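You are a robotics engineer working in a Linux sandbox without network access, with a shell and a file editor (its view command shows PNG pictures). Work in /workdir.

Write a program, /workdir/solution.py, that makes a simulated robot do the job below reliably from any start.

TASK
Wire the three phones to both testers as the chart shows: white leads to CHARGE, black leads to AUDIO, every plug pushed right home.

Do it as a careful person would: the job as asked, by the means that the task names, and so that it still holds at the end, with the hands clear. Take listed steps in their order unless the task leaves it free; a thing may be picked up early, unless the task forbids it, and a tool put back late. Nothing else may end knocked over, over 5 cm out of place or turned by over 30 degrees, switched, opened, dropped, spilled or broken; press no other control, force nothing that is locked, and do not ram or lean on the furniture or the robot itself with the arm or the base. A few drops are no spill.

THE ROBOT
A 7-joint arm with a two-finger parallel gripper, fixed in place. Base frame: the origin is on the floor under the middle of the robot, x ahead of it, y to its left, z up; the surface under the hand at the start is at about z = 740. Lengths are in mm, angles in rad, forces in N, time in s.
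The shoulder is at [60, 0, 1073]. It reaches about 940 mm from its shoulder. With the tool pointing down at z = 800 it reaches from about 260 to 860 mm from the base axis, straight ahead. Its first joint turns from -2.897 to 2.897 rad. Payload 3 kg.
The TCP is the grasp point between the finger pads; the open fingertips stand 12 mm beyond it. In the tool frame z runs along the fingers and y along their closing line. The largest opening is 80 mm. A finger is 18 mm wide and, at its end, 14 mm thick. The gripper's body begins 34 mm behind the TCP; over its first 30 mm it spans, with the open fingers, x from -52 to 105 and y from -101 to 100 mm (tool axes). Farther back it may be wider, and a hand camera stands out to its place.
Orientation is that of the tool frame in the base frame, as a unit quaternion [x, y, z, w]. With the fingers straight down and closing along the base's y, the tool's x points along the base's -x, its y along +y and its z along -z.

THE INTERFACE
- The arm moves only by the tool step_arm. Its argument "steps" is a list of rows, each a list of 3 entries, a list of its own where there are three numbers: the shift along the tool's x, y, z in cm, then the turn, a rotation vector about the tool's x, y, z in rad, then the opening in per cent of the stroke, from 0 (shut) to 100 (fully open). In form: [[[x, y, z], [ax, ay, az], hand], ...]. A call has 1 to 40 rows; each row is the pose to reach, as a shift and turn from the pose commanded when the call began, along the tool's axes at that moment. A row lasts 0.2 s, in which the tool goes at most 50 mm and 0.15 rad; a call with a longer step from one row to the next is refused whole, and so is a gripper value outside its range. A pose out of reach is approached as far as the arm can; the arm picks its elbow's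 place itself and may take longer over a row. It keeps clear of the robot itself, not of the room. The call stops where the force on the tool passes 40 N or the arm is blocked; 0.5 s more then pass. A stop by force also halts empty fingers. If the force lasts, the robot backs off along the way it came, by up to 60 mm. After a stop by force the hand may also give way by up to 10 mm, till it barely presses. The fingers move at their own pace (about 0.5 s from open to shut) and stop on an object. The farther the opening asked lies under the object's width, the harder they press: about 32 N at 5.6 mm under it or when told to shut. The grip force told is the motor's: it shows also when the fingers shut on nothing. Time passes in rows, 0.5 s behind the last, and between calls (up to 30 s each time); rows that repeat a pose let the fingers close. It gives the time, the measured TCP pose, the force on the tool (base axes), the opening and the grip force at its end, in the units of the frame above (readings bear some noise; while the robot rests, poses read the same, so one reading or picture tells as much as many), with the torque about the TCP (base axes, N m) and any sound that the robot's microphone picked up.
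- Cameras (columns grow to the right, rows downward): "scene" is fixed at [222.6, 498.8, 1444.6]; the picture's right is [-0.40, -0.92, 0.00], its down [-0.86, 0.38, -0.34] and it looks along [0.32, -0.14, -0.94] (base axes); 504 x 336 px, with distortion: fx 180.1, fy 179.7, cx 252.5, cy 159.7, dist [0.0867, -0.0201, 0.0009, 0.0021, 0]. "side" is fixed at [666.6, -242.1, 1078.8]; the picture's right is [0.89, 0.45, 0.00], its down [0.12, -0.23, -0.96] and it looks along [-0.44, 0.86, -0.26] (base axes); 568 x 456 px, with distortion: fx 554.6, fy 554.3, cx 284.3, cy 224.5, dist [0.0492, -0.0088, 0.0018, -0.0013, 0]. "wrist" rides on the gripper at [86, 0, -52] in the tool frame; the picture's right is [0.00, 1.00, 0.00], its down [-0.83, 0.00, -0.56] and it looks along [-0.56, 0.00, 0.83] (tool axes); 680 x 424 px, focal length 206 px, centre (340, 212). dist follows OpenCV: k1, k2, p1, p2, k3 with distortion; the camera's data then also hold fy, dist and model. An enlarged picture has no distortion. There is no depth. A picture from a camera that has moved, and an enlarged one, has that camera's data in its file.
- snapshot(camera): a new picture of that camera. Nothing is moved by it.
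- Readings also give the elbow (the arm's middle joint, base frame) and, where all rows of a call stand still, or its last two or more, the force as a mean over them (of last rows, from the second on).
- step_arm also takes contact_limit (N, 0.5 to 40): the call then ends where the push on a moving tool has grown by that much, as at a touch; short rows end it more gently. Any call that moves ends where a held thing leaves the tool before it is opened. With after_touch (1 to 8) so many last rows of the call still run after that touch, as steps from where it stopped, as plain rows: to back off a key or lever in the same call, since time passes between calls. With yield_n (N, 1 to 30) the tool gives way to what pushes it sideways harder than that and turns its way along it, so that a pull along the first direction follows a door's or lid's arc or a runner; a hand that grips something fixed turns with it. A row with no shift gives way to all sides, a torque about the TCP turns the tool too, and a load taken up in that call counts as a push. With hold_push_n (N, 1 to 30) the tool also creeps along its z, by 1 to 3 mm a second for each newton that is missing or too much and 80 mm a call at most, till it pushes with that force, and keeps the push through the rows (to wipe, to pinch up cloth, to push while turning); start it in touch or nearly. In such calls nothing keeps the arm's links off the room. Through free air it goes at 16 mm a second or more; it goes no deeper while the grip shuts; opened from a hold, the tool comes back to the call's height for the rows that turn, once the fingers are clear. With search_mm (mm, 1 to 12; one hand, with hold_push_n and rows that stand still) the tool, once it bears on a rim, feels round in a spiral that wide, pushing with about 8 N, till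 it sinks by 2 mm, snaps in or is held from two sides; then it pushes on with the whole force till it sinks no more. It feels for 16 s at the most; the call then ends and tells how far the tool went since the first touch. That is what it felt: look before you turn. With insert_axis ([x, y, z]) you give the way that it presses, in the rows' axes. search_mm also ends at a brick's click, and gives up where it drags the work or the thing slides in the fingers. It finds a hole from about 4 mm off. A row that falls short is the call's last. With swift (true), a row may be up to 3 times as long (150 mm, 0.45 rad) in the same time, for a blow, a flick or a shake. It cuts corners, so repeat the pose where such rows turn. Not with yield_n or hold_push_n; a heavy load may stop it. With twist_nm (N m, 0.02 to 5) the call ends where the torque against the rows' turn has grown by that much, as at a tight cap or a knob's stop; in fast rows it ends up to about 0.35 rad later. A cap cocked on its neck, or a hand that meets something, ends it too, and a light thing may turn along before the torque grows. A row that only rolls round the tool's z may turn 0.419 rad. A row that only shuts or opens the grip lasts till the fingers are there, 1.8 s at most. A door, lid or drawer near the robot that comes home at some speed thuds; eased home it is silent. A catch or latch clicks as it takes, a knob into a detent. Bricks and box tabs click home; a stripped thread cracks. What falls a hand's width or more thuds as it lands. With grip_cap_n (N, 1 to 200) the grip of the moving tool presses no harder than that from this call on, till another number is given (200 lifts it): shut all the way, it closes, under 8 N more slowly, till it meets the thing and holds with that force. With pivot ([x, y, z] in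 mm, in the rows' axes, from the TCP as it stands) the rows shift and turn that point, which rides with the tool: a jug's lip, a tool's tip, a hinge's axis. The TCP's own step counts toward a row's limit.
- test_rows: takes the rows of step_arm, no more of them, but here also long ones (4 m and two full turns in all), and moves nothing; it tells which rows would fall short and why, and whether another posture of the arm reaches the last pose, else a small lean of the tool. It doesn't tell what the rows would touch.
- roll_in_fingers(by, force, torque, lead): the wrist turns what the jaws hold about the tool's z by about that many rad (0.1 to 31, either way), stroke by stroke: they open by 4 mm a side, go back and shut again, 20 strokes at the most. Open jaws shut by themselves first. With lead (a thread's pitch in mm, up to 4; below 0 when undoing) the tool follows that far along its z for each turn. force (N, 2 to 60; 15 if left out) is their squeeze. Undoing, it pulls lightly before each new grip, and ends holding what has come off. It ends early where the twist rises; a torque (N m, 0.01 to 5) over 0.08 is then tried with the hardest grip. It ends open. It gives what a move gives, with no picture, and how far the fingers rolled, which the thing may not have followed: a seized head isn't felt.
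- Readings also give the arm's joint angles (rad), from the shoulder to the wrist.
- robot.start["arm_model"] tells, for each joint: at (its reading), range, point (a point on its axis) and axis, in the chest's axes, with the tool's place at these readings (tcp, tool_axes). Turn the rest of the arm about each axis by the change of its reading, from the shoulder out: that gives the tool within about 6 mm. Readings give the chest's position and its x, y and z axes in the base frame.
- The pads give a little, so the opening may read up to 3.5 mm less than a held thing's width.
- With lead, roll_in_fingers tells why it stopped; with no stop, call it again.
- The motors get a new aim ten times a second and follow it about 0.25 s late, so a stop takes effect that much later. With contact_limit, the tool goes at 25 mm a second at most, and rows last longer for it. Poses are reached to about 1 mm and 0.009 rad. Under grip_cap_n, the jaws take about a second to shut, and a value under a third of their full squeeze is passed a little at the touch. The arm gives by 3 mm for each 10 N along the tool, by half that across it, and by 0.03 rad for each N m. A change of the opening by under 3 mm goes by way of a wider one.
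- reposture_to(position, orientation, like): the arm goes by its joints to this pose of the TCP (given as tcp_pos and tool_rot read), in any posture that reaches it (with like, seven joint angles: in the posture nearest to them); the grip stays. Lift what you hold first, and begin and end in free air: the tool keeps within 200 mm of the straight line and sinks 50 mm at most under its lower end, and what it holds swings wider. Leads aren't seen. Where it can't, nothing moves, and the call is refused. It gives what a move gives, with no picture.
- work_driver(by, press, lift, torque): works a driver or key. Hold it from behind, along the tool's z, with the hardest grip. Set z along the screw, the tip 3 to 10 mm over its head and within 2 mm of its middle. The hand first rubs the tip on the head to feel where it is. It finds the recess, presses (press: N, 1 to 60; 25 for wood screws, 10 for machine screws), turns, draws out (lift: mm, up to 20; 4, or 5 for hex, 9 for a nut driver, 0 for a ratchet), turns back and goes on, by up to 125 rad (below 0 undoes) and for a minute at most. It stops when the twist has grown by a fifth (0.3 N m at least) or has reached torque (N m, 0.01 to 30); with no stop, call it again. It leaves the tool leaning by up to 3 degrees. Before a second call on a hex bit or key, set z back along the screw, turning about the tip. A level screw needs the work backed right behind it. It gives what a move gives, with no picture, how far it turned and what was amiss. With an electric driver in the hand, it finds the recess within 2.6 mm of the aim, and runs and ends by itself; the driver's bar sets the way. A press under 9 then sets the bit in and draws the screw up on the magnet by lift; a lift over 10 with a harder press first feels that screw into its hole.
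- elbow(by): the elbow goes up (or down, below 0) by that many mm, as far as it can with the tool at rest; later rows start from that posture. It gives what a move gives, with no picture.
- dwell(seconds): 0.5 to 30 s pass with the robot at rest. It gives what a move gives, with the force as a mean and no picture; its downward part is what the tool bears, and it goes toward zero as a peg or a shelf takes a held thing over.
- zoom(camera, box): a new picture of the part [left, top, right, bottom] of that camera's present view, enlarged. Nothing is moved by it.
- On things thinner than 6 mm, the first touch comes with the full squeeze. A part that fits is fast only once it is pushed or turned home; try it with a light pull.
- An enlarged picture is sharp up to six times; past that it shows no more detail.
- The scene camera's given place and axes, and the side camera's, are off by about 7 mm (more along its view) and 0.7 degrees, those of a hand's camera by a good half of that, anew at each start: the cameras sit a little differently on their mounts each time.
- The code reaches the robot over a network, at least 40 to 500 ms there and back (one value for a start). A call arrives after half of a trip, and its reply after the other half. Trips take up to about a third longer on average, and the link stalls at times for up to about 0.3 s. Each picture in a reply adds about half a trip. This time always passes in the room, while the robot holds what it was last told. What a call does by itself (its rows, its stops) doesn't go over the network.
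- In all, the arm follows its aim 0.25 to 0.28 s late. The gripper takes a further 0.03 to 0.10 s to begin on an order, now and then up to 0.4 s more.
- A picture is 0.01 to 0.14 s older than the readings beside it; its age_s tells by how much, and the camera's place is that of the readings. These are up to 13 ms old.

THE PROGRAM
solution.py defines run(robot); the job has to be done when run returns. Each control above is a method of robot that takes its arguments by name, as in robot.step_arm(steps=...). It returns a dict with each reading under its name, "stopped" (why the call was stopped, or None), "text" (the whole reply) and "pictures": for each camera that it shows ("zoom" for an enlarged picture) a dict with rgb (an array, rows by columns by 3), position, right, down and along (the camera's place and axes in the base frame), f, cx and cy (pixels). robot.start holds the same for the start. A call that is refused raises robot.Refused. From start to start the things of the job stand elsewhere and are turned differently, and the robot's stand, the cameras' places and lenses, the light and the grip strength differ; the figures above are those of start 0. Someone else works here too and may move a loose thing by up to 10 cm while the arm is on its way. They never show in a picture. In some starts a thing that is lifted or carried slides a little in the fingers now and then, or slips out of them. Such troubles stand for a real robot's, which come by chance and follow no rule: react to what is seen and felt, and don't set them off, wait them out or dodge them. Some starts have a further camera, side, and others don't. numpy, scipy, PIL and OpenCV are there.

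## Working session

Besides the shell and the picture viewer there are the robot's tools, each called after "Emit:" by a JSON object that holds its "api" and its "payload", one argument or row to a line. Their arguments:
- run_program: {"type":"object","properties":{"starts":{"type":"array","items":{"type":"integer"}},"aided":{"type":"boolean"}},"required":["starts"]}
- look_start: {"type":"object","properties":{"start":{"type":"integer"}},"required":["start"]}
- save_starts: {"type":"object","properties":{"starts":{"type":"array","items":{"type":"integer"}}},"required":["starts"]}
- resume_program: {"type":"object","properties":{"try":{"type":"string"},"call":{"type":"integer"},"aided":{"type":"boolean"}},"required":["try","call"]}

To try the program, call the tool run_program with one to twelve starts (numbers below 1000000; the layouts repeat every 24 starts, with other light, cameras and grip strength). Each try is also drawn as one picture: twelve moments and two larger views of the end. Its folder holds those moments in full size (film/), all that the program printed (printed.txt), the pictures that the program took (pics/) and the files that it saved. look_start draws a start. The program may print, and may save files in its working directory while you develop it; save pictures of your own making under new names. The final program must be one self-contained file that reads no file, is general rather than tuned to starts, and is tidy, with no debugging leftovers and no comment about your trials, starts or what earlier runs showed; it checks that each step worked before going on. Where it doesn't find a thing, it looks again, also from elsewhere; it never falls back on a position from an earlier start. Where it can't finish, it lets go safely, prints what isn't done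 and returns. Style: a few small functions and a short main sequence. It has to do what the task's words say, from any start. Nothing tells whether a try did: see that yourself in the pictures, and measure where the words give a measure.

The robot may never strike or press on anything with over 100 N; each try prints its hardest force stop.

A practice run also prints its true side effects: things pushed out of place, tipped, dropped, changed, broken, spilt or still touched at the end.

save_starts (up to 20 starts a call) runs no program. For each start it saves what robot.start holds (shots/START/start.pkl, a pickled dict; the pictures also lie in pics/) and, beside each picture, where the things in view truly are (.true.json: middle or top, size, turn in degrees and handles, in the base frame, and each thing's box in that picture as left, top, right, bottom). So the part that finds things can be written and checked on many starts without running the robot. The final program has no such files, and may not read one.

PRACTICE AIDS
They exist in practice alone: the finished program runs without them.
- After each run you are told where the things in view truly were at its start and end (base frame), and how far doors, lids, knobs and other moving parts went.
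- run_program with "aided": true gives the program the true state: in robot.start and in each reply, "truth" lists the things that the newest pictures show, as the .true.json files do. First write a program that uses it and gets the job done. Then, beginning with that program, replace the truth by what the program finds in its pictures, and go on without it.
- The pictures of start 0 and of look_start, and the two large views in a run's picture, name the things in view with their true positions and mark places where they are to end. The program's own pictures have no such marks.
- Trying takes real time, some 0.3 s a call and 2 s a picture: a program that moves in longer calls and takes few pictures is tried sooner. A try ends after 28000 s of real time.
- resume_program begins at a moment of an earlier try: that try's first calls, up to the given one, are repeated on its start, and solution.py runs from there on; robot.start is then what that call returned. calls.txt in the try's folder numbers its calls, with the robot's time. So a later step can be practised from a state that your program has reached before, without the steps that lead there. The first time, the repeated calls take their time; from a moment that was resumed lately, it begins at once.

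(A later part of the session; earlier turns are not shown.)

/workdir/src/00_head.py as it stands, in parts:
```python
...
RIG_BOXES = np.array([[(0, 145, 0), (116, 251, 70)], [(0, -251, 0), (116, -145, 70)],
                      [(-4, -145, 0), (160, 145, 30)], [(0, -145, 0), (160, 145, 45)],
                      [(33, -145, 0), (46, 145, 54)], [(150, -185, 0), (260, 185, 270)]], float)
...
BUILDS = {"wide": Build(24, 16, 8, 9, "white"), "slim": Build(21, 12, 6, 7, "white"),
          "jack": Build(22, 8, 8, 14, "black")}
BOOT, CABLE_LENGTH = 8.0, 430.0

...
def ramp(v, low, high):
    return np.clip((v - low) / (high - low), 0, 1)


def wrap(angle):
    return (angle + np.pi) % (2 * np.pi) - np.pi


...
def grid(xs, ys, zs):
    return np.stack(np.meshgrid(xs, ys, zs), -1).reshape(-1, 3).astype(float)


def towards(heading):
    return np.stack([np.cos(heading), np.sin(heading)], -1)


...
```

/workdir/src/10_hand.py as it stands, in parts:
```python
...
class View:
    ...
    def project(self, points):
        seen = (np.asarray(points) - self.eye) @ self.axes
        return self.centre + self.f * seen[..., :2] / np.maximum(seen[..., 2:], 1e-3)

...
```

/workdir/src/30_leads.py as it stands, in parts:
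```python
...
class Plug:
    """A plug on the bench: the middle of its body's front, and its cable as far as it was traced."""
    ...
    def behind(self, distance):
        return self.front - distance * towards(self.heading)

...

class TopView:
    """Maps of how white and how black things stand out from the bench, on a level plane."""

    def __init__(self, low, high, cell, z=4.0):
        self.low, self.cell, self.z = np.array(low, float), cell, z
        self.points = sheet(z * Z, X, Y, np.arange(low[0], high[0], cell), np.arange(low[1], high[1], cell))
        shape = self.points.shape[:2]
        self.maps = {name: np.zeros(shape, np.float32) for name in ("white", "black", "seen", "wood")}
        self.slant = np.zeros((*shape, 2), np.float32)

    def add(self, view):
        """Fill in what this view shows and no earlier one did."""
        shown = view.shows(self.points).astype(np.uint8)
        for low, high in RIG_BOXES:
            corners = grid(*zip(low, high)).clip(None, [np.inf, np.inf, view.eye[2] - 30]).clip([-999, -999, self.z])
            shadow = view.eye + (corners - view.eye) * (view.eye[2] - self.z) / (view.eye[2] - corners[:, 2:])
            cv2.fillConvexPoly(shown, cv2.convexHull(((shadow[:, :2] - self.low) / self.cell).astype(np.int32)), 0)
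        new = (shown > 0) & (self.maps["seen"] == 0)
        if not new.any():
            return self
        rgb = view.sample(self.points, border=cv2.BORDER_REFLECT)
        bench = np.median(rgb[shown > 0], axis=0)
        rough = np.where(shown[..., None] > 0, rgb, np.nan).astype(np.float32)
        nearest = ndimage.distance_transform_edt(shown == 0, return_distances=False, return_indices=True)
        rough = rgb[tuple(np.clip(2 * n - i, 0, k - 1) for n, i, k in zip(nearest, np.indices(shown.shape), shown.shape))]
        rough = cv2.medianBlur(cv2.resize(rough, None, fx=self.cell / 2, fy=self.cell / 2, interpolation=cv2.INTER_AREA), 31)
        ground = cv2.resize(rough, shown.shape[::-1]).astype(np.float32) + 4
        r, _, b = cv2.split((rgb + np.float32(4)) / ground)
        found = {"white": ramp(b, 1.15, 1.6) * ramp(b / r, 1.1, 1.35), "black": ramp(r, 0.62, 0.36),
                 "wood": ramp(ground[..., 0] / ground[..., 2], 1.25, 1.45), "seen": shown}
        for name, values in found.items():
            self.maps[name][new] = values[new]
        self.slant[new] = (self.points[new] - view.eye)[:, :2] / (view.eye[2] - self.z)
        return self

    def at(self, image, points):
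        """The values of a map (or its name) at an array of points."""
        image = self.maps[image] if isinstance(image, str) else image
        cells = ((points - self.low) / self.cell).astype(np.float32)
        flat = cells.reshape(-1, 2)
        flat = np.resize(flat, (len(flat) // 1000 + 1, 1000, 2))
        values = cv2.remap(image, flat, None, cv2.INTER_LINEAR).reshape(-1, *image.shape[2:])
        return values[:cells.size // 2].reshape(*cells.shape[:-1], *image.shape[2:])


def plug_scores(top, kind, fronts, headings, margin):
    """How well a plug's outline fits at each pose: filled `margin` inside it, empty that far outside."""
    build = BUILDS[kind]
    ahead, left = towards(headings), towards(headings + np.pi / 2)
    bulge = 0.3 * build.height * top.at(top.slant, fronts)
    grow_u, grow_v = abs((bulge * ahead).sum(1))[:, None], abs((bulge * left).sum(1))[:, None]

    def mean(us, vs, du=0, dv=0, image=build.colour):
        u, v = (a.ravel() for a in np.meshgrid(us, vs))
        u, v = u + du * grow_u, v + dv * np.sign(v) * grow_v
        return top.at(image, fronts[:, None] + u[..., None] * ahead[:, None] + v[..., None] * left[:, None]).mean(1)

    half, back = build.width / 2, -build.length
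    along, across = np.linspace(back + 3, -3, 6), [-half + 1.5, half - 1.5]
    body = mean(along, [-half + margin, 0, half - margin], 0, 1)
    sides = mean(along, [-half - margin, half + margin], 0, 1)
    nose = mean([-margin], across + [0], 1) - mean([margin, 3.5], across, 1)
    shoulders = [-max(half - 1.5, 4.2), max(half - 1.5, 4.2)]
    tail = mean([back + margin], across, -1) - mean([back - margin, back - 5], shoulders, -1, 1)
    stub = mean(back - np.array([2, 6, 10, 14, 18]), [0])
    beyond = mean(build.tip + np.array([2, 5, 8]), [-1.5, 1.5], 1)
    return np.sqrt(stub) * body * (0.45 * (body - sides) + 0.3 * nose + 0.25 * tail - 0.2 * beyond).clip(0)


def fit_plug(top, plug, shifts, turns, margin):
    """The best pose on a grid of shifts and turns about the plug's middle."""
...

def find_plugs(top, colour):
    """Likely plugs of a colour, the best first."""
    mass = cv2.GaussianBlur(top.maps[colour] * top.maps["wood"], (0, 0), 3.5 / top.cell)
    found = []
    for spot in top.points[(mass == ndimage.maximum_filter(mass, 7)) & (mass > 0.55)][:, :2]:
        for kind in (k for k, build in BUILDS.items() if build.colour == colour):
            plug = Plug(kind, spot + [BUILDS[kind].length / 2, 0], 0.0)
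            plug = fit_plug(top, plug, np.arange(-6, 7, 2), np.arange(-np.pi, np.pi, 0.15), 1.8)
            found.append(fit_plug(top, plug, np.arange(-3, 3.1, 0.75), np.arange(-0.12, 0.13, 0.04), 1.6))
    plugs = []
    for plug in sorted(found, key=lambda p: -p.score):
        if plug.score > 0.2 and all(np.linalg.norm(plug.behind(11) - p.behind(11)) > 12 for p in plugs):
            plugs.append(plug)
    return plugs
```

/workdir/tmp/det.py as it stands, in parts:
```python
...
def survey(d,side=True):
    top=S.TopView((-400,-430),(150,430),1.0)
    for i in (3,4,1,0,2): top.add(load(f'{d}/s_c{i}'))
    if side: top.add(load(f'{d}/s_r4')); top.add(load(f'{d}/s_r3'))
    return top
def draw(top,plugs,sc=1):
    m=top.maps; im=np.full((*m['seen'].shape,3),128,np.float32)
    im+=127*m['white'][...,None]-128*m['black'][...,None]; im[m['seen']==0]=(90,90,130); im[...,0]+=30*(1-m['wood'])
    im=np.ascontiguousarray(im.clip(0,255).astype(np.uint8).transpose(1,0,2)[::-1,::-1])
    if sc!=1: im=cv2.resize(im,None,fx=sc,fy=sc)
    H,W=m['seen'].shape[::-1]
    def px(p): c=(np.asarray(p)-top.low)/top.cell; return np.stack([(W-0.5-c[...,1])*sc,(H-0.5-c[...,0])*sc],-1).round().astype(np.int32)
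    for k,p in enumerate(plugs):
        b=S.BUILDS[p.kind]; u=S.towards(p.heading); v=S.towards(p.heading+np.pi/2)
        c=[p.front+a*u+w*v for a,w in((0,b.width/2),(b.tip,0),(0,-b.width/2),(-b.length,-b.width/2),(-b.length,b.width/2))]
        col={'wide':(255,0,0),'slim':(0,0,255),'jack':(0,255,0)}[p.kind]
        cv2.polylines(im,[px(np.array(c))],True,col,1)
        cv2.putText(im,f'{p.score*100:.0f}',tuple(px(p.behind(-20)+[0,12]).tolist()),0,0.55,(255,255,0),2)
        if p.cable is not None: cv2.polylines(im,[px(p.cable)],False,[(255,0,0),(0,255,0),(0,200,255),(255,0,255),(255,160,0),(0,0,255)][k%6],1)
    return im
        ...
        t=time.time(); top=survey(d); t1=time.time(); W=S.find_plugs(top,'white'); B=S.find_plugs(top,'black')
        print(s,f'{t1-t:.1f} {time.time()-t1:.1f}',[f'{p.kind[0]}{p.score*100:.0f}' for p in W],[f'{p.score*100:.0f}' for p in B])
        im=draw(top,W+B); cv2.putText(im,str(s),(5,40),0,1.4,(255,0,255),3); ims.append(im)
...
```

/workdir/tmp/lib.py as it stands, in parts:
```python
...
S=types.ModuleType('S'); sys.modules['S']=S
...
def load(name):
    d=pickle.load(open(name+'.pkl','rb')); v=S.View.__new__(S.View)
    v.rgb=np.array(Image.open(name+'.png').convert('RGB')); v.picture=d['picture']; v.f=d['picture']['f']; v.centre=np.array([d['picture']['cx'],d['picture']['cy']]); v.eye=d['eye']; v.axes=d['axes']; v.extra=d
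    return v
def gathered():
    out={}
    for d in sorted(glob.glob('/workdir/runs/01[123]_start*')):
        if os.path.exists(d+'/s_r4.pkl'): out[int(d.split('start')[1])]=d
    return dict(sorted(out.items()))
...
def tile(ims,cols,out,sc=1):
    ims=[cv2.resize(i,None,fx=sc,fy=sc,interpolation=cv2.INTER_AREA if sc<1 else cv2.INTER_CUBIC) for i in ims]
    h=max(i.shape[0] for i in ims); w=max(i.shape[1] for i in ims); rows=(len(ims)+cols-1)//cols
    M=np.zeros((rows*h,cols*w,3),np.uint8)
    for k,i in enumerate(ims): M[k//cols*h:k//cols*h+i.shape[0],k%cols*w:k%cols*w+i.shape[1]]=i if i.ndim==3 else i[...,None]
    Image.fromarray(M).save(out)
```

View /workdir/tmp/a.png

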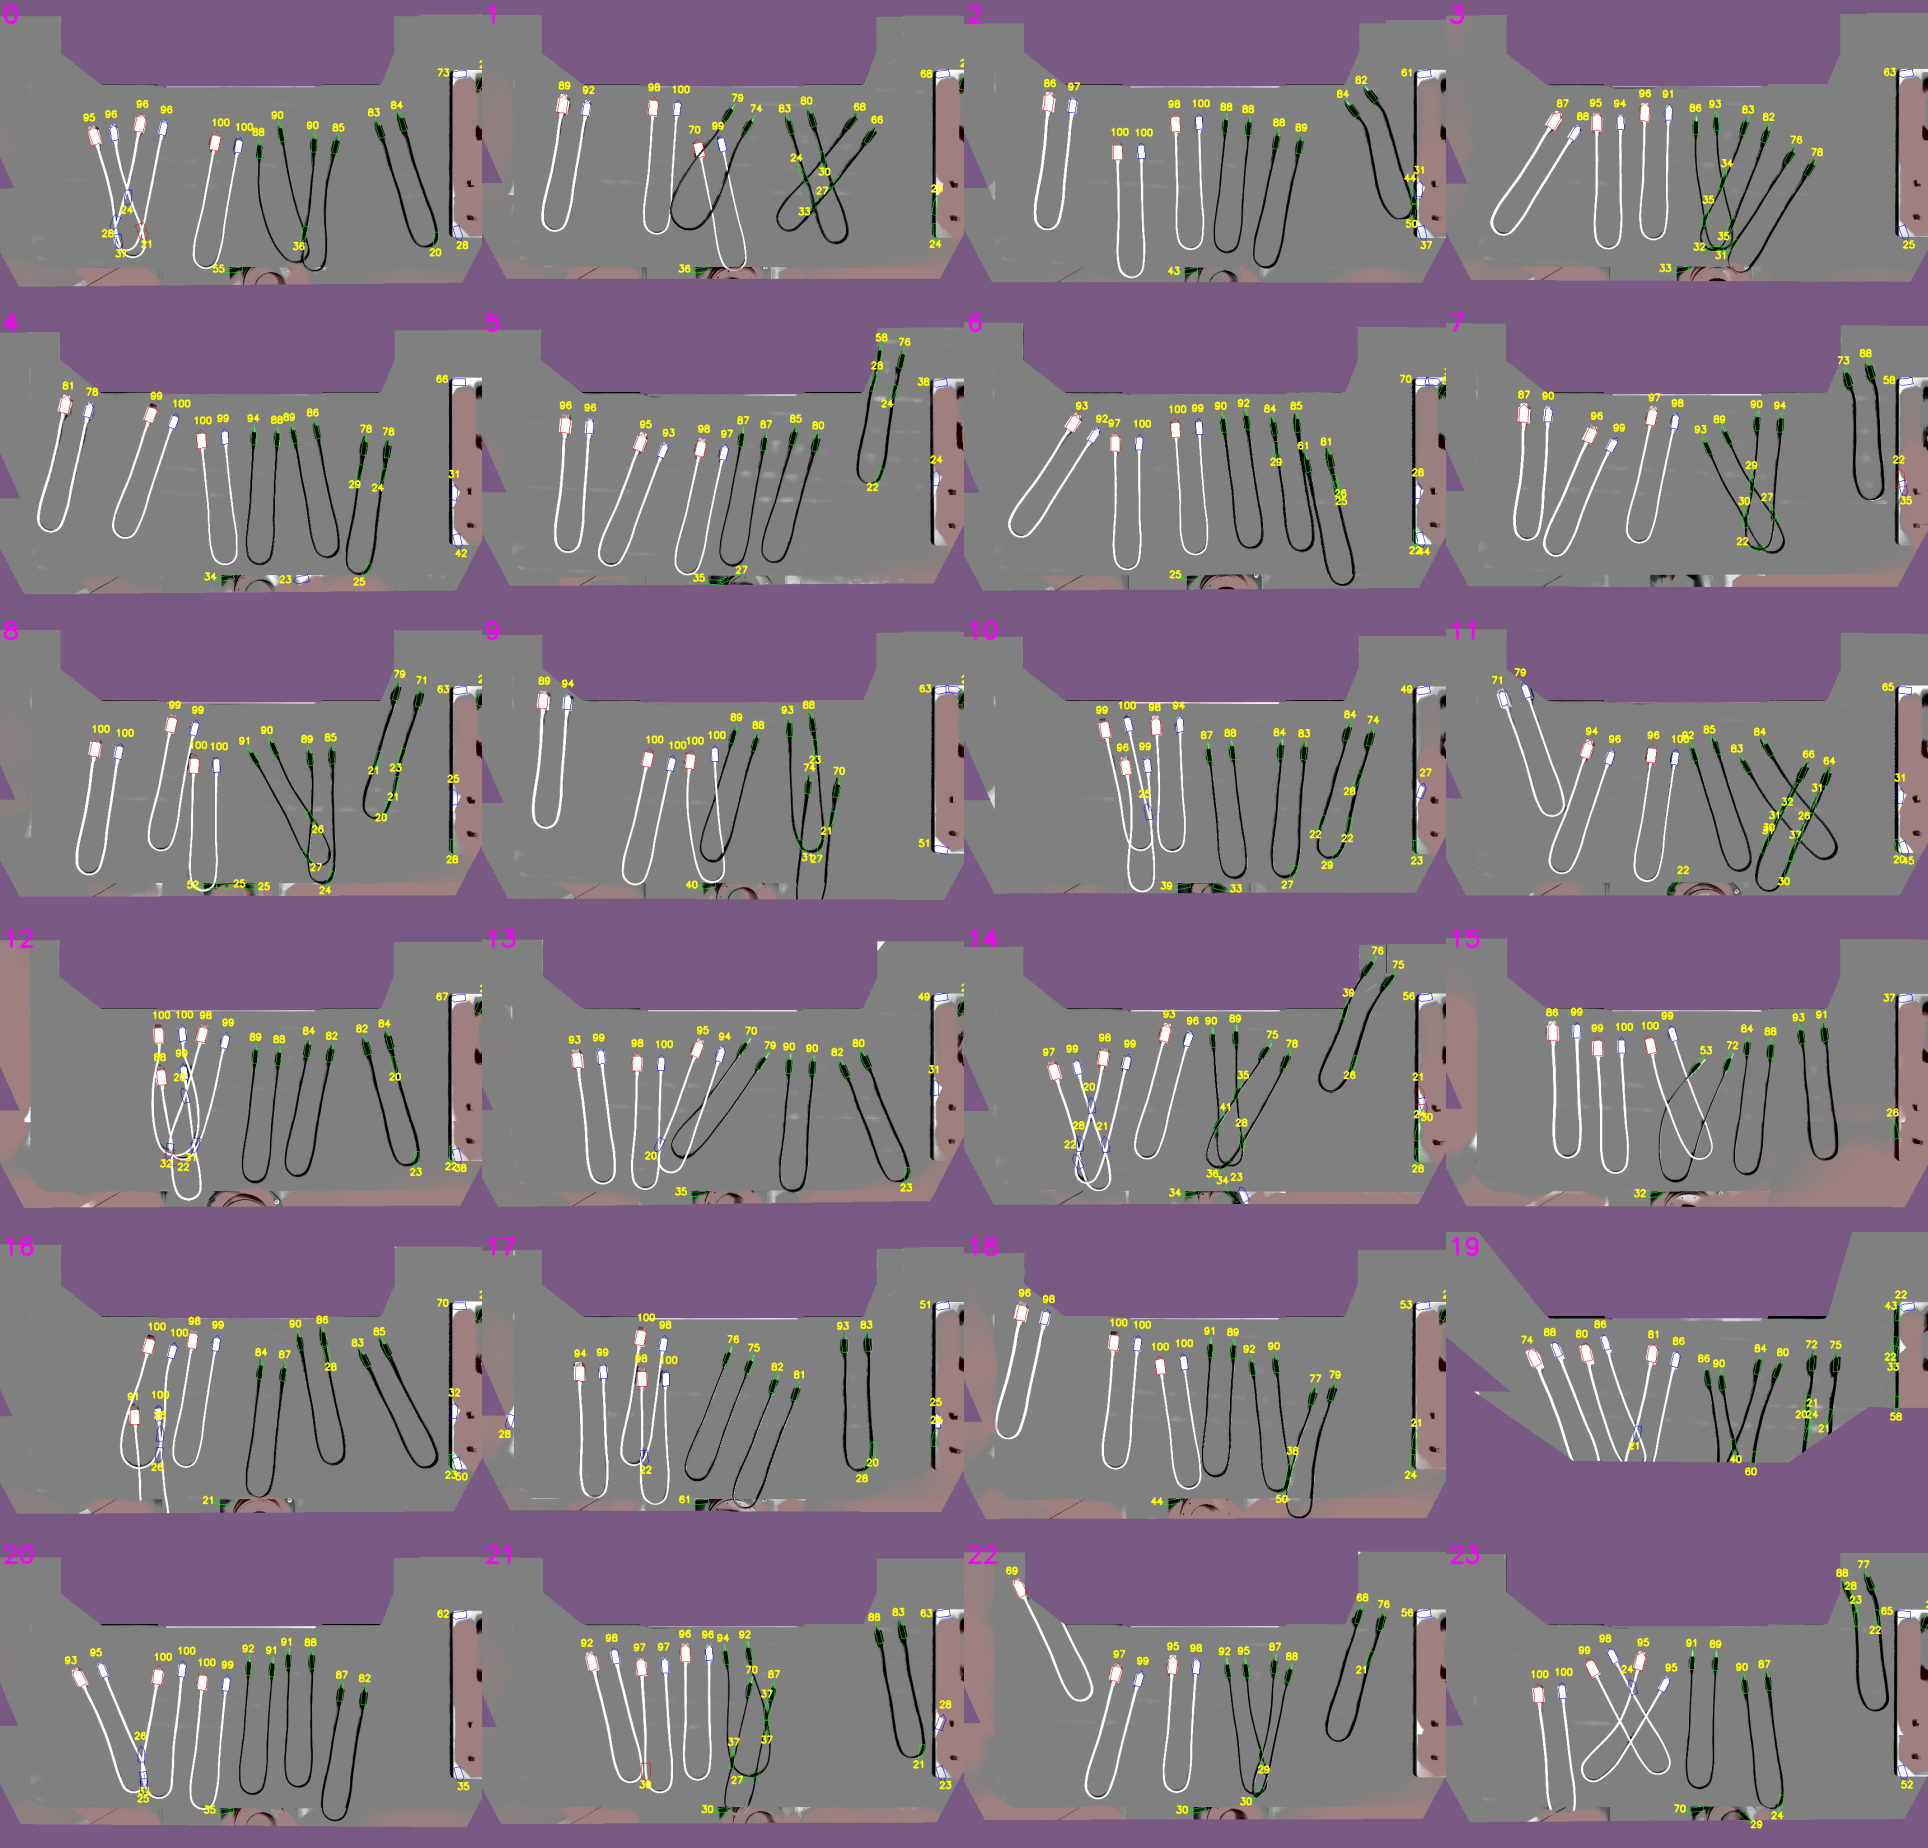

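```bash
cd /workdir; python - <<'E'
s=open('src/30_leads.py').read()
old=s[s.index('class TopView'):s.index('    def at(self')]
new='''class TopView:
    """Maps of how white and how black things stand out from the bench, on a level plane."""

    def __init__(self, low, high, cell, z=4.0):
        self.low, self.cell, self.z = np.array(low, float), cell, z
        self.size = tuple(int(n) for n in (high - self.low) / cell)
        self.maps = {name: np.zeros(self.size[::-1], np.float32) for name in ("white", "black", "seen")}
        self.maps["eye"] = np.zeros((*self.size[::-1], 3), np.float32)

    def flatten(self, view):
        """The view laid on the plane, and where that shows the bench rather than the rig."""
        corners = np.float32([(0, 0), (1, 0), (1, 1), (0, 1)]) * 50
        seen = np.float32([*view.eye[:2] + 100 * view.axes[:2, 2] - self.low]) / self.cell + corners
        pixels = view.project(np.c_[self.low + seen * self.cell, [self.z] * 4])
        warp = cv2.getPerspectiveTransform(np.float32(pixels), np.float32(seen))
        shown = cv2.warpPerspective(np.ones(view.rgb.shape[:2], np.uint8), warp, self.size, flags=cv2.INTER_NEAREST)
        for low, high in RIG_BOXES + [[-1.5], [1.5]]:
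            box = grid(*zip(low, high))
            box[:, 2] = box[:, 2].clip(self.z, view.eye[2] - 30)
            hidden = view.eye + (box - view.eye) * (view.eye[2] - self.z) / (view.eye[2] - box[:, 2:])
            cv2.fillConvexPoly(shown, cv2.convexHull(np.int32((hidden[:, :2] - self.low) / self.cell)), 0)
        return cv2.warpPerspective(view.rgb, warp, self.size, borderMode=cv2.BORDER_REPLICATE), shown > 0

    def add(self, view):
        """Fill in what this view shows and no earlier one did."""
        rgb, shown = self.flatten(view)
        skip = round(3 / self.cell)
        nearest = ndimage.distance_transform_edt(~shown[::skip, ::skip], return_distances=False, return_indices=True)
        mirrored = [np.clip(2 * n - i, 0, len(i.swapaxes(0, k)) - 1) for k, (n, i) in enumerate(zip(nearest, np.indices(nearest.shape[1:])))]
        ground = cv2.resize(cv2.medianBlur(rgb[::skip, ::skip][tuple(mirrored)], 21), self.size)
        new = shown & (self.maps["seen"] == 0)
        r, _, b = ((rgb[new] + 4.0) / (ground[new] + 4.0)).T
        self.maps["white"][new] = ramp(b, 1.1, 1.6) * ramp(b / r, 1.1, 1.35)
        self.maps["black"][new] = ramp(r, 0.7, 0.4) * ramp(b / r, 1.05, 1.35)
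        self.maps["seen"][new], self.maps["eye"][new] = 1, view.eye
        return self

'''
s=s.replace(old,new)
s=s.replace('''    def at(self, image, points):
        """The values of a map (or its name) at an array of points."""
        image = self.maps[image] if isinstance(image, str) else image
        cells =''','''    def at(self, name, points):
        """The values of a map at an array of points."""
        image, cells = self.maps[name],''')
s=s.replace('''    bulge = 0.3 * build.height * top.at(top.slant, fronts)
''','''    eye = top.at("eye", fronts[:1])[0]
    bulge = 0.3 * build.height * (fronts - eye[:2]) / max(eye[2] - top.z, 100)
''').replace('du=0, dv=0, image=build.colour):','du=0, dv=0):').replace('return top.at(image, fronts','return top.at(build.colour, fronts')
old=s[s.index('def find_plugs'):]
new='''def cable_marks(top, colour, points, headings):
    """How much the map looks like a thin cable running that way."""
    side = 5 * towards(headings + np.pi / 2)
    beside = top.at(colour, points + side) + top.at(colour, points - side)
    return top.at(colour, points) - 0.5 * beside


def trace(top, colour, start, heading, length, beam=500):
    """Smooth ways along a cable, step by step: their (points, headings, costs, parents)."""
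    bends = np.array([0, 0.03, -0.03, 0.08, -0.08, 0.16, -0.16, 0.27, -0.27, 0.4, -0.4])
    offsets = grid([-1, 0, 1], [0], [-0.1, 0, 0.1])
    points = start + offsets[:, :1] * towards(heading + np.pi / 2)
    headings, costs, bent = heading + offsets[:, 2], np.zeros(9), np.zeros(9)
    steps = [(points, headings, costs, None)]
    for _ in range(int(length / TRACE_STEP)):
        parent, bend = (a.ravel() for a in np.meshgrid(np.arange(len(points)), bends))
        way = headings[parent] + bend / 2
        points, headings = points[parent] + TRACE_STEP * towards(way), headings[parent] + bend
        side = 1.3 * towards(way + np.pi / 2)
        cover = (2 * top.at(colour, points) + top.at(colour, points + side) + top.at(colour, points - side)) / 3.5
        hidden = np.maximum(1 - top.at("seen", points), top.at("white" if colour == "black" else "black", points))
        costs = (costs[parent] + (1 - cover.clip(0, 1)) * (1 - 0.7 * hidden)
                 + 1.5 * bend ** 2 + 8 * (bend - bent[parent]) ** 2)
        order = costs.argsort()
        cells = np.round(np.c_[points / 1.5, headings / 0.08][order]) @ [1e8, 1e4, 1]
        keep = order[np.sort(np.unique(cells, return_index=True)[1])[:beam * 4]]
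        areas = np.round(np.c_[points / 8, headings / 0.5][keep]) @ [1e8, 1e4, 1]
        by_area = np.argsort(areas, kind="stable")
        rank = np.arange(len(keep)) - np.searchsorted(areas[by_area], areas[by_area])
        keep = keep[np.sort(by_area[rank < 12])[:beam]]
        points, headings, costs, bent = points[keep], headings[keep], costs[keep], bend[keep]
        steps.append((points, headings, costs, parent[keep]))
    return steps


def way_back(steps, index):
    """The points of the way that ends at `index` in the last step."""
    way = []
    for points, _, _, parents in reversed(steps):
        way.append(points[index])
        index = None if parents is None else parents[index]
    return np.array(way[::-1])


def find_plugs(top, colour):
    """Plugs of a colour that have a cable behind them, the best first."""
    mass = cv2.GaussianBlur(top.maps[colour], (0, 0), 3.5 / top.cell)
    found = []
    for cell in np.argwhere((mass == ndimage.maximum_filter(mass, 7)) & (mass > 0.5)):
        for kind in (k for k, build in BUILDS.items() if build.colour == colour):
            plug = Plug(kind, top.low + cell[::-1] * top.cell + [BUILDS[kind].length / 2, 0], 0.0)
            plug = fit_plug(top, plug, np.arange(-6, 7, 2), np.arange(-np.pi, np.pi, 0.15), 1.8)
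            found.append(fit_plug(top, plug, np.arange(-3, 3.1, 0.75), np.arange(-0.12, 0.13, 0.04), 1.6))
    plugs = []
    for plug in sorted(found, key=lambda p: -p.score):
        if plug.score > 0.3 and all(np.linalg.norm(plug.behind(11) - p.behind(11)) > 12 for p in plugs):
            plug.cable = way_back(trace(top, colour, plug.root, plug.heading + np.pi, 100, 100), 0)
            dx, dy = np.gradient(plug.cable, axis=0).T
            plug.ridge = cable_marks(top, colour, plug.cable, np.arctan2(dy, dx)).mean()
            plugs.append(plug)
    return plugs


'''
s=s.replace(old,new)
open('src/30_leads.py','w').write(s)
s=open('src/00_head.py').read()
s=s.replace('BOOT, CABLE_LENGTH = 8.0, 430.0','BOOT, CABLE_LENGTH, TRACE_STEP = 8.0, 430.0, 5.0')
open('src/00_head.py','w').write(s)
s=open('tmp/det.py').read()
s=s.replace("; im[...,0]+=30*(1-m['wood'])","").replace("{p.score*100:.0f}' for p in W]","{p.score*100:.0f}/{p.ridge*100:.0f}' for p in W]").replace("{p.score*100:.0f}' for p in B]","{p.score*100:.0f}/{p.ridge*100:.0f}' for p in B]").replace("[f'{p.kind","' '.join([f'{p.kind").replace("in W],[f'","in W]),' | ',' '.join([f'").replace("in B])","in B]))")
open('tmp/det.py','w').write(s)
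E
python tmp/det.py;  python tmp/det.py 11 12 21 15 >/dev/null
```

```text
0 0.8 1.8 w100/100 s100/100 w96/97 s96/100 s95/91 w94/100 w64/11 s37/94  |  89/88 61/92 49/91 49/91 45/93 44/96
1 0.8 2.2 s99/90 s99/100 w99/100 s91/100 w88/100 w70/93 s62/11  |  78/50 77/64 51/85 50/86 47/84 44/91
2 0.6 3.1 s100/100 w100/100 s99/100 w98/100 s96/100 w85/99 w60/10 s40/56 s36/56  |  80/94 63/87 54/96 48/99 45/96 42/96
3 0.5 1.7 w96/100 w93/100 s93/100 s89/100 s87/100 w86/100 s58/13 s36/13  |  93/90 89/86 86/89 76/92 52/87 47/91
4 0.7 2.2 s100/100 w99/100 s99/100 w99/100 w82/100 s80/100 w71/11 s33/38  |  80/85 69/84 61/96 48/96 47/95 44/98
5 0.5 2.9 w98/100 s96/100 s95/100 w95/99 w94/100 s93/100 s40/14  |  82/91 72/84 60/17 51/74 37/73 34/79
6 0.6 1.8 s99/100 w99/100 s99/100 w95/100 w92/100 s91/100 w72/10 s46/61  |  65/89 49/87 47/87 41/87 38/94 33/88
7 0.8 2.8 s98/100 s98/100 w96/100 w94/100 s91/100 w86/99 s57/11 s42/63  |  81/88 71/84 66/87 60/97 57/94 46/97
8 0.5 3.3 s100/100 s100/100 w100/100 w99/99 s99/90 w99/100 w64/12 s38/42  |  81/93 71/88 58/90 55/95 54/92 47/94
9 0.5 3.4 w100/100 s100/100 w100/100 s100/100 s95/100 w88/98 s64/8 s43/17  |  84/79 82/93 46/92 43/89 43/90 41/93
10 0.5 2.4 s100/100 w99/100 w98/100 s98/94 w96/100 s93/100 s50/11  |  91/88 85/92 72/95 57/97 56/95 49/96 40/1
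11 0.5 1.7 s100/100 s96/100 w96/100 w94/99 w70/100 s69/100 w67/10 s36/37  |  76/85 60/92 48/92 47/77 44/76 42/92
12 0.7 2.4 w100/89 s99/88 s99/86 s99/100 w97/79 w87/94 w67/12 s34/34 s32/91 s31/97  |  94/98 92/91 80/97 65/98 50/99 49/99
13 0.5 2.0 s100/100 s99/100 w98/98 w95/100 w92/100 s92/99 s50/12  |  79/82 73/93 65/95 61/93 61/56 49/95
14 0.6 2.3 s99/91 s98/100 w97/94 w96/100 s95/100 w93/100 s55/10 s45/62  |  96/91 87/62 84/93 74/78 72/94 70/80
15 0.5 3.0 s100/100 w99/100 w99/99 s99/98 s98/100 w84/98 s38/11  |  60/78 49/76 40/77 38/75 36/24 33/65
16 0.5 1.9 s100/95 w100/98 s100/90 s99/100 w98/100 w91/95 s64/13 s52/0 s35/38  |  80/83 63/92 50/95 46/92 45/97 43/94
17 0.5 1.9 s100/100 w100/93 s98/100 s98/98 w97/100 w93/100 s52/10 s31/17  |  72/68 69/56 57/77 49/96 43/50 40/93
18 0.5 3.3 w100/100 w100/100 s100/100 s100/100 s97/100 w95/99 s55/15  |  94/95 90/90 71/90 65/94 43/91 43/88
19 0.4 2.2 s88/99 s86/99 s86/100 w83/100 w80/98 w74/98 s48/7  |  61/98 56/98 50/96 45/97
20 0.5 1.9 s100/100 w100/100 w100/100 s99/100 s94/100 w93/100 s60/11 s34/97  |  93/85 88/86 82/83 59/88 45/98 43/93
21 0.7 2.7 s97/100 s96/100 w96/100 s95/100 w95/100 w90/100 s68/11  |  82/90 81/89 78/91 74/74 49/98 43/95 32/93
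22 0.5 2.3 s98/100 w96/100 s95/100 w94/100 s66/93 s53/10  |  93/91 86/90 85/92 75/96 71/97 50/97
23 0.5 2.2 s100/100 w100/100 w99/96 s97/92 w95/90 s94/94 w66/13 s63/62  |  85/93 77/86 51/90 44/93 42/92 40/91
```

View /workdir/tmp/a.png

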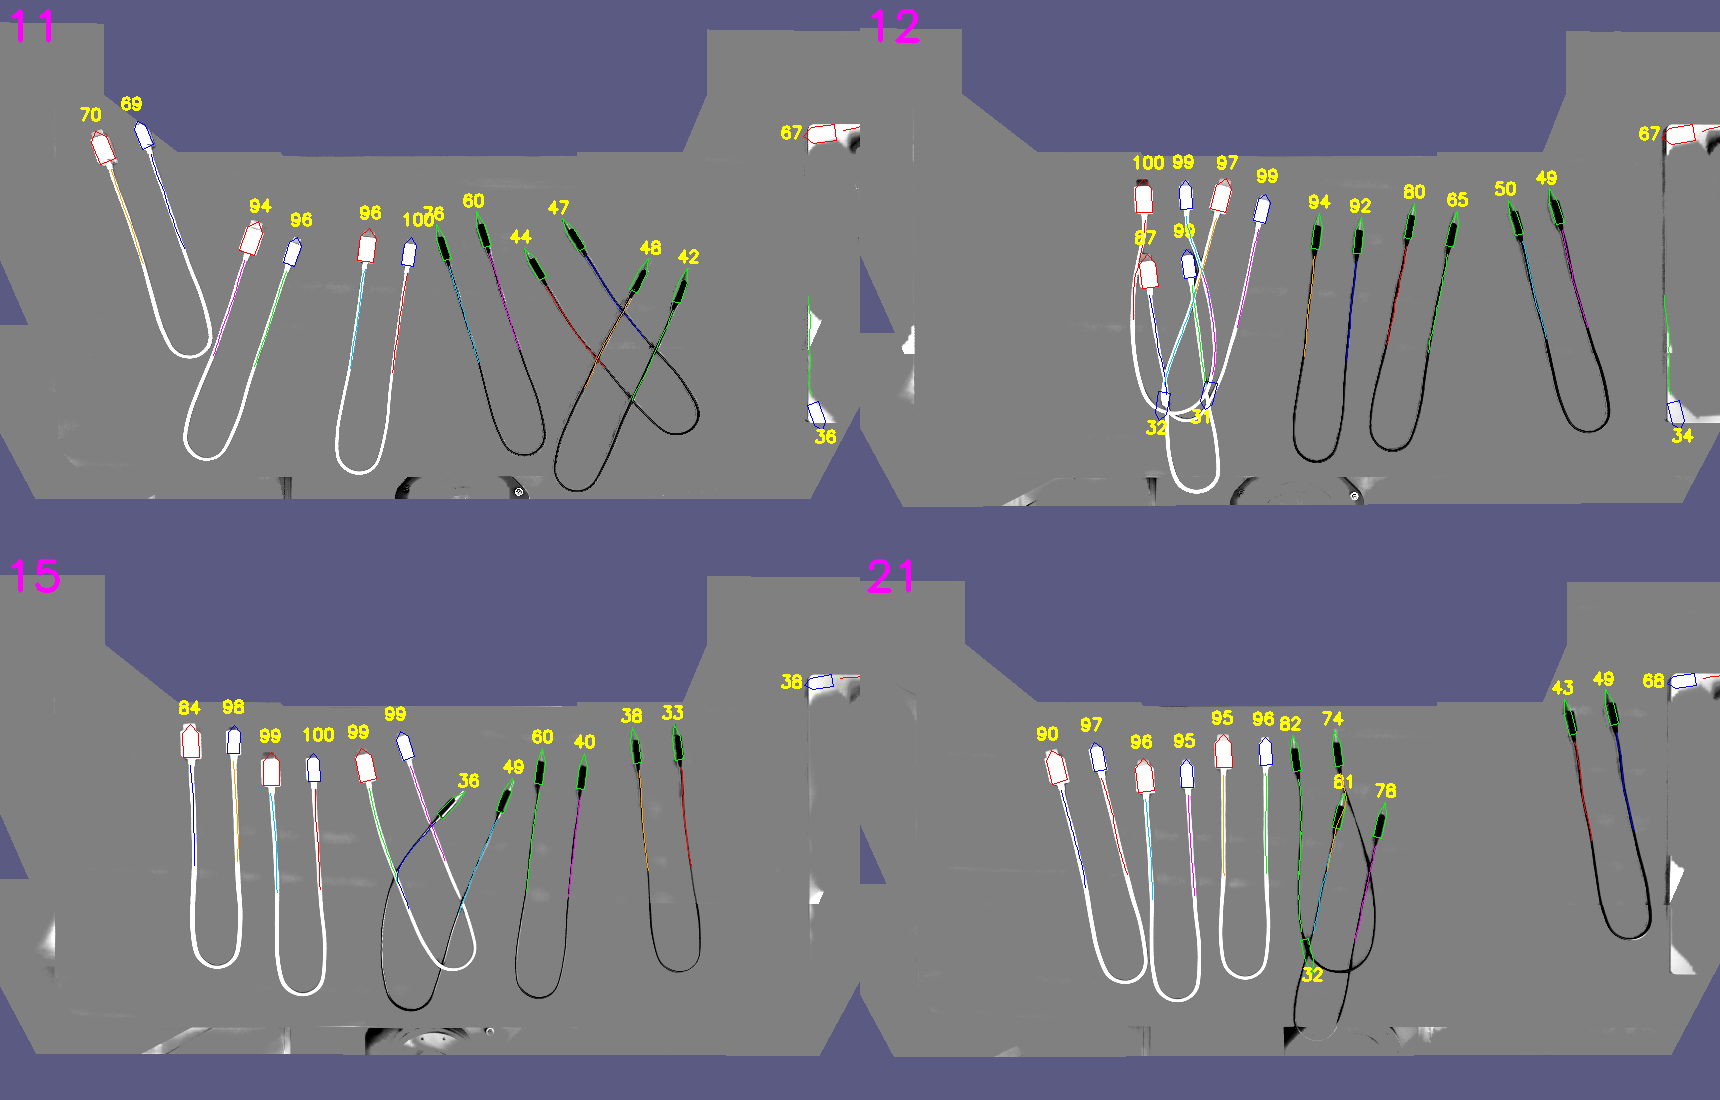

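```bash
cd /workdir; cat > tmp/crop.py <<'E'
from lib import *
G=gathered(); ims=[]
for s,i in((15,3),(11,3),(6,3),(5,3),(2,3),(17,3)):
    v=load(f'{G[s]}/s_c{i}'); top=S.TopView((-190,-300),(-20,40),0.6); rgb,sh=top.flatten(v); v2=load(f'{G[s]}/s_c0'); rgb2,sh2=top.flatten(v2); rgb[~sh]=rgb2[~sh]
    g=cv2.resize(cv2.medianBlur(rgb[::5,::5].copy(),21),top.size)+4.; q=(rgb+4.)/g
    def f(a): return np.ascontiguousarray(a.swapaxes(0,1)[::-1,::-1])
    ims+=[f(rgb),f((q[...,0]*200).clip(0,255).astype(np.uint8)),f((q[...,2]/q[...,0]*100).clip(0,255).astype(np.uint8))]
tile(ims,3,'/workdir/tmp/a.png',1)
E
python tmp/crop.py
```

```text
(no output)
```

View /workdir/tmp/a.png

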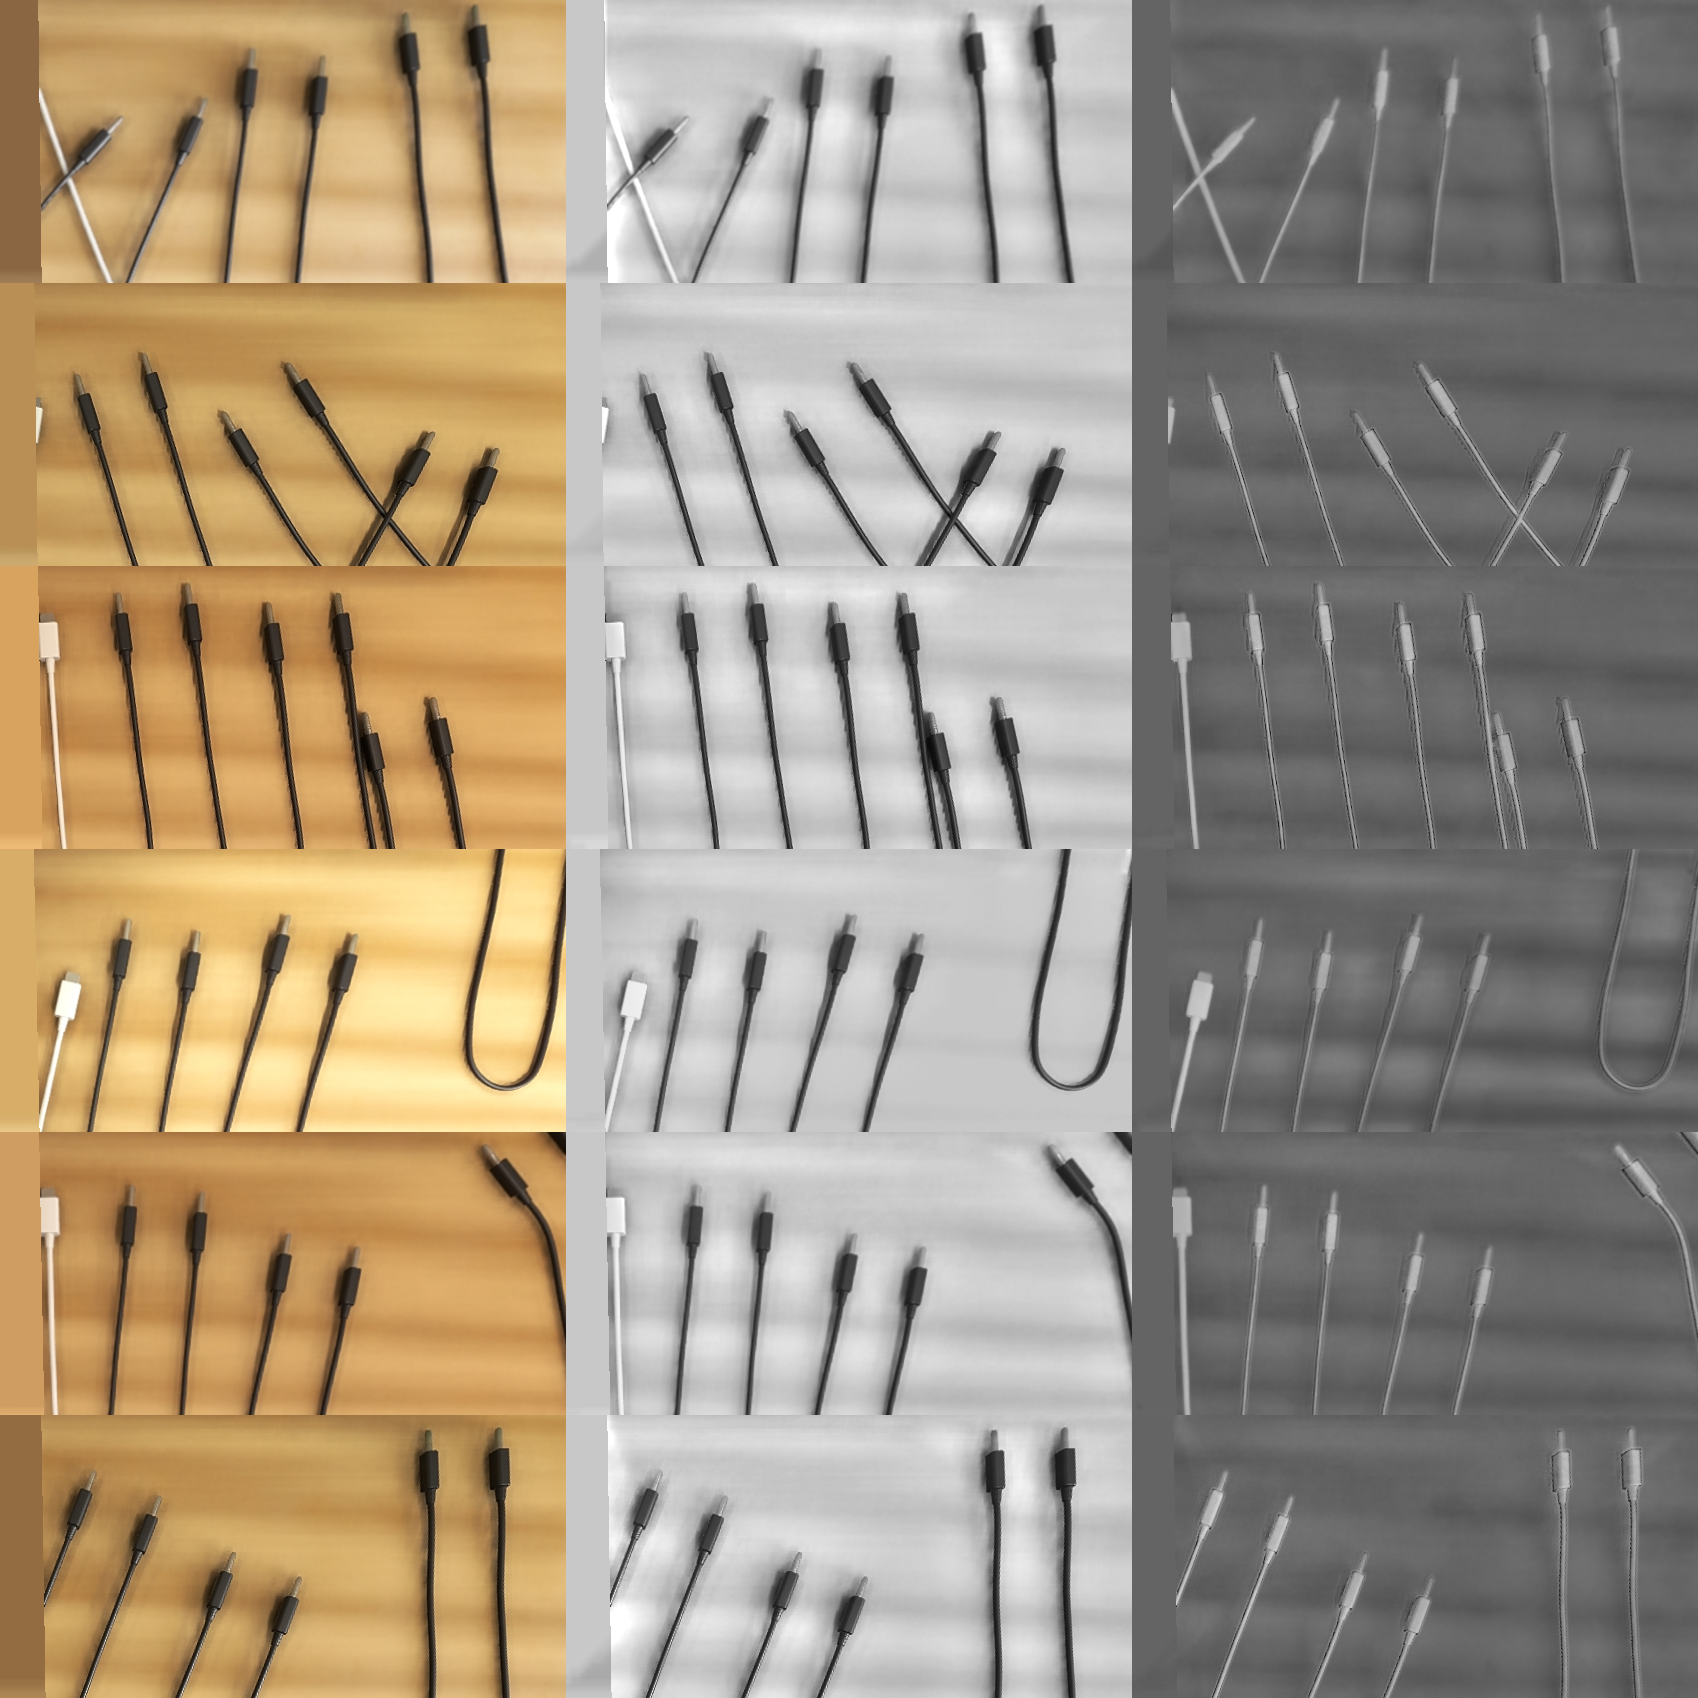

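```bash
cd /workdir; python - <<'E'
s=open('src/30_leads.py').read()
s=s.replace('ramp(r, 0.7, 0.4) * ramp(b / r, 1.05, 1.35)','ramp(r / np.sqrt(b / r), 0.54, 0.3)')
s=s.replace('''            plug.ridge = cable_marks(top, colour, plug.cable, np.arctan2(dy, dx)).mean()
            plugs.append(plug)
    return plugs
''','''            plug.ridge = cable_marks(top, colour, plug.cable, np.arctan2(dy, dx)).mean()
            plug.score *= ramp(plug.ridge, 0.1, 0.6)
            plugs.append(plug)
    return sorted(plugs, key=lambda p: -p.score)


def join_costs(top, plug, ends):
    """For each end (root, heading, kind), the cost of the best way there from the plug, and that way."""
    steps = trace(top, BUILDS[plug.kind].colour, plug.root, plug.heading + np.pi, CABLE_LENGTH + 60)
    joins = []
    for root, heading in ends:
        best = (np.inf, 0, 0)
        for n, (points, headings, costs, _) in enumerate(steps):
            spare = abs(n * TRACE_STEP - CABLE_LENGTH)
            if spare <= 90:
                total = (costs + (np.linalg.norm(points - root, axis=1) - 3).clip(0) / 3
                         + 3 * abs(wrap(headings - heading)) + (spare / 30) ** 2)
                best = min(best, (total.min(), n, total.argmin()))
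        joins.append((best[0], way_back(steps[:best[1] + 1], best[2])))
    return joins
''')
open('src/30_leads.py','w').write(s)
E
cat > tmp/pair.py <<'E'
from det import *
ims=[]
for s,d in gathered().items():
    if sys.argv[1:] and str(s) not in sys.argv[1:]: continue
    top=survey(d); allp=[]; out=f'{s}:'
    for col in('white','black'):
        P=S.find_plugs(top,col); out+=f'  [{" ".join(f"{p.score*100:.0f}" for p in P[4:8])}]'; P=sorted([p for p in P[:6] if p.score>0.4],key=lambda p:-p.front[1])
        t=time.time()
        for p in P:
            O=[q for q in P if q is not p]; J=S.join_costs(top,p,[(q.root,q.heading) for q in O]); o=np.argsort([j[0] for j in J])
            p.cable=J[o[0]][1]; out+=f' {P.index(O[o[0]])}:{J[o[0]][0]:.0f}/{J[o[1]][0]:.0f}'
        allp+=P
    print(out,f'{time.time()-t:.1f}s', int(np.median([len(p.cable)*5-5 for p in allp])))
    im=draw(top,allp); cv2.putText(im,str(s),(5,40),0,1.4,(255,0,255),3); ims.append(im)
tile(ims,4 if len(ims)>6 else 2,'/workdir/tmp/a.png',0.56 if len(ims)>6 else 1)
E
python tmp/pair.py
```

```text
0:  [95 94 37 2] 3:3/3 3:2/3 3:2/2 2:2/3 5:4/49 4:4/36  [86 86 33 4] 2:14/17 3:14/16 3:11/15 2:10/14 5:4/50 4:4/36 4.2s 430
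1:  [88 70 1] 1:2/40 0:2/55 3:5/19 2:6/19 5:13/43 4:14/34  [79 75 33] 1:11/40 0:11/54 3:5/7 2:5/7 2:7/8 3:7/8 4.1s 435
2:  [96 85 35 33] 1:2/35 0:2/48 3:3/23 2:3/35 5:3/38 4:3/25  [88 85 50 19] 1:18/33 0:18/46 3:8/37 2:8/23 5:3/61 4:3/48 3.7s 430
3:  [87 86 3 2] 1:2/14 0:2/27 3:3/15 2:3/19 5:3/30 4:3/16  [86 84 34 33] 4:12/13 4:12/14 4:11/12 2:12/13 2:11/11 4:126/134 4.0s 430
4:  [82 80 4 1] 1:2/36 0:2/50 3:3/25 2:3/38 5:6/39 4:6/24  [84 83] 1:17/28 0:17/41 3:10/12 2:10/14 5:4/29 4:4/29 4.2s 435
5:  [94 93 3] 1:2/30 0:2/44 3:3/23 2:3/31 5:4/40 4:3/25  [82 9 0 0] 1:20/35 0:20/49 3:16/44 2:16/30 3:52/61 3.8s 435
6:  [92 91 7 0] 1:2/19 0:2/33 3:4/25 2:3/19 5:8/44 4:8/30  [84 62] 1:7/22 0:9/37 3:5/12 2:5/11 5:4/24 4:4/12 4.6s 430
7:  [91 86 42 1] 1:2/6 0:2/7 3:2/7 2:2/6 5:3/40 4:3/27  [92 79 30] 3:11/12 3:9/11 3:9/12 2:9/9 5:3/65 4:4/51 3.7s 430
8:  [99 99 3 0] 1:2/31 0:2/44 4:3/11 5:3/22 2:3/11 3:3/11  [85 78] 3:12/14 3:10/13 3:8/13 2:8/11 5:3/50 4:3/38 4.4s 430
9:  [95 88 6 0] 1:2/53 0:2/67 3:2/13 2:2/27 5:5/32 4:4/15  [88 83] 1:17/38 0:18/52 4:9/26 4:18/28 2:8/18 3:116/133 3.9s 430
10:  [96 93 1] 2:3/9 3:3/9 0:3/9 1:3/9 5:4/7 4:4/8  [89 82 0] 1:13/39 0:14/54 3:5/27 2:4/31 5:3/37 4:3/23 4.3s 430
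11:  [70 69 18 0] 1:3/15 0:3/25 3:3/15 2:3/26 5:7/46 4:7/32  [75 70 32] 1:8/11 0:8/11 5:7/7 2:8/9 5:4/11 4:4/7 4.4s 430
12:  [97 87 32 31] 2:2/2 3:3/8 0:2/4 1:3/7 0:2/3 0:3/4  [86 84] 1:12/27 0:12/41 3:7/30 2:7/21 5:3/42 4:3/28 4.1s 430
13:  [92 92 2] 1:3/21 0:3/35 3:3/5 2:3/4 5:3/5 4:2/3  [83 78] 1:24/42 0:24/56 3:10/32 2:10/30 5:6/39 4:6/25 4.5s 430
14:  [95 93 0 0] 3:3/4 3:3/3 3:3/3 2:2/3 5:3/36 4:4/23  [82 81 40 33] 1:11/12 0:11/13 0:14/15 0:12/13 5:6/64 4:6/55 4.1s 435
15:  [98 84 1] 1:2/14 0:2/28 3:2/20 2:2/13 5:5/38 4:5/23  [72 0] 1:82/94 2:21/40 1:20/31 4:6/40 3:7/26 3.8s 430
16:  [98 91 19 5] 4:26/27 3:2/12 1:17/24 1:2/15 5:4/29 4:4/9  [87 85] 1:14/28 0:13/39 3:6/32 2:7/23 5:3/37 4:3/25 3.5s 430
17:  [97 93 5 0] 1:5/27 0:5/17 4:3/9 5:4/8 2:3/11 3:4/11  [84 83 1] 1:20/37 0:21/51 3:125/142 2:124/126 5:3/52 4:3/38 4.3s 430
18:  [97 95 6] 1:2/46 0:2/60 3:3/19 2:3/33 5:5/32 4:5/19  [88 86 46 35] 1:15/28 0:16/43 3:11/14 2:10/11 5:8/14 4:7/11 4.3s 430
19:  [80 74 0] 5:114/116 5:110/113 3:5/6 2:104/107 0:108/115 0:108/109  [82 80 34] 3:121/124 5:118/120 1:115/115 1:115/117 1:102/105 1:111/116 4.3s 355
20:  [94 93 34 1] 1:2/2 0:2/3 3:2/2 2:2/3 5:3/28 4:2/14  [91 89] 1:22/32 0:21/45 3:16/33 2:16/24 5:7/40 4:7/27 4.6s 435
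21:  [95 90 1] 1:2/3 0:2/5 3:3/3 2:2/5 5:2/11 4:2/9  [87 80 37 31] 1:18/21 0:18/20 1:19/31 1:20/20 5:3/89 4:3/75 3.8s 430
22:  [66 1] 1:45/57 2:2/21 1:2/34 4:3/37 3:3/23  [89 81 32] 3:16/17 0:17/21 0:19/19 0:17/21 5:4/56 4:4/44 4.2s 430
23:  [95 94 62 4] 5:123/124 5:13/16 3:3/4 2:3/4 5:2/5 4:3/4  [88 61 0] 1:19/37 0:18/50 3:11/41 2:11/29 5:4/83 4:3/68 3.8s 430
```

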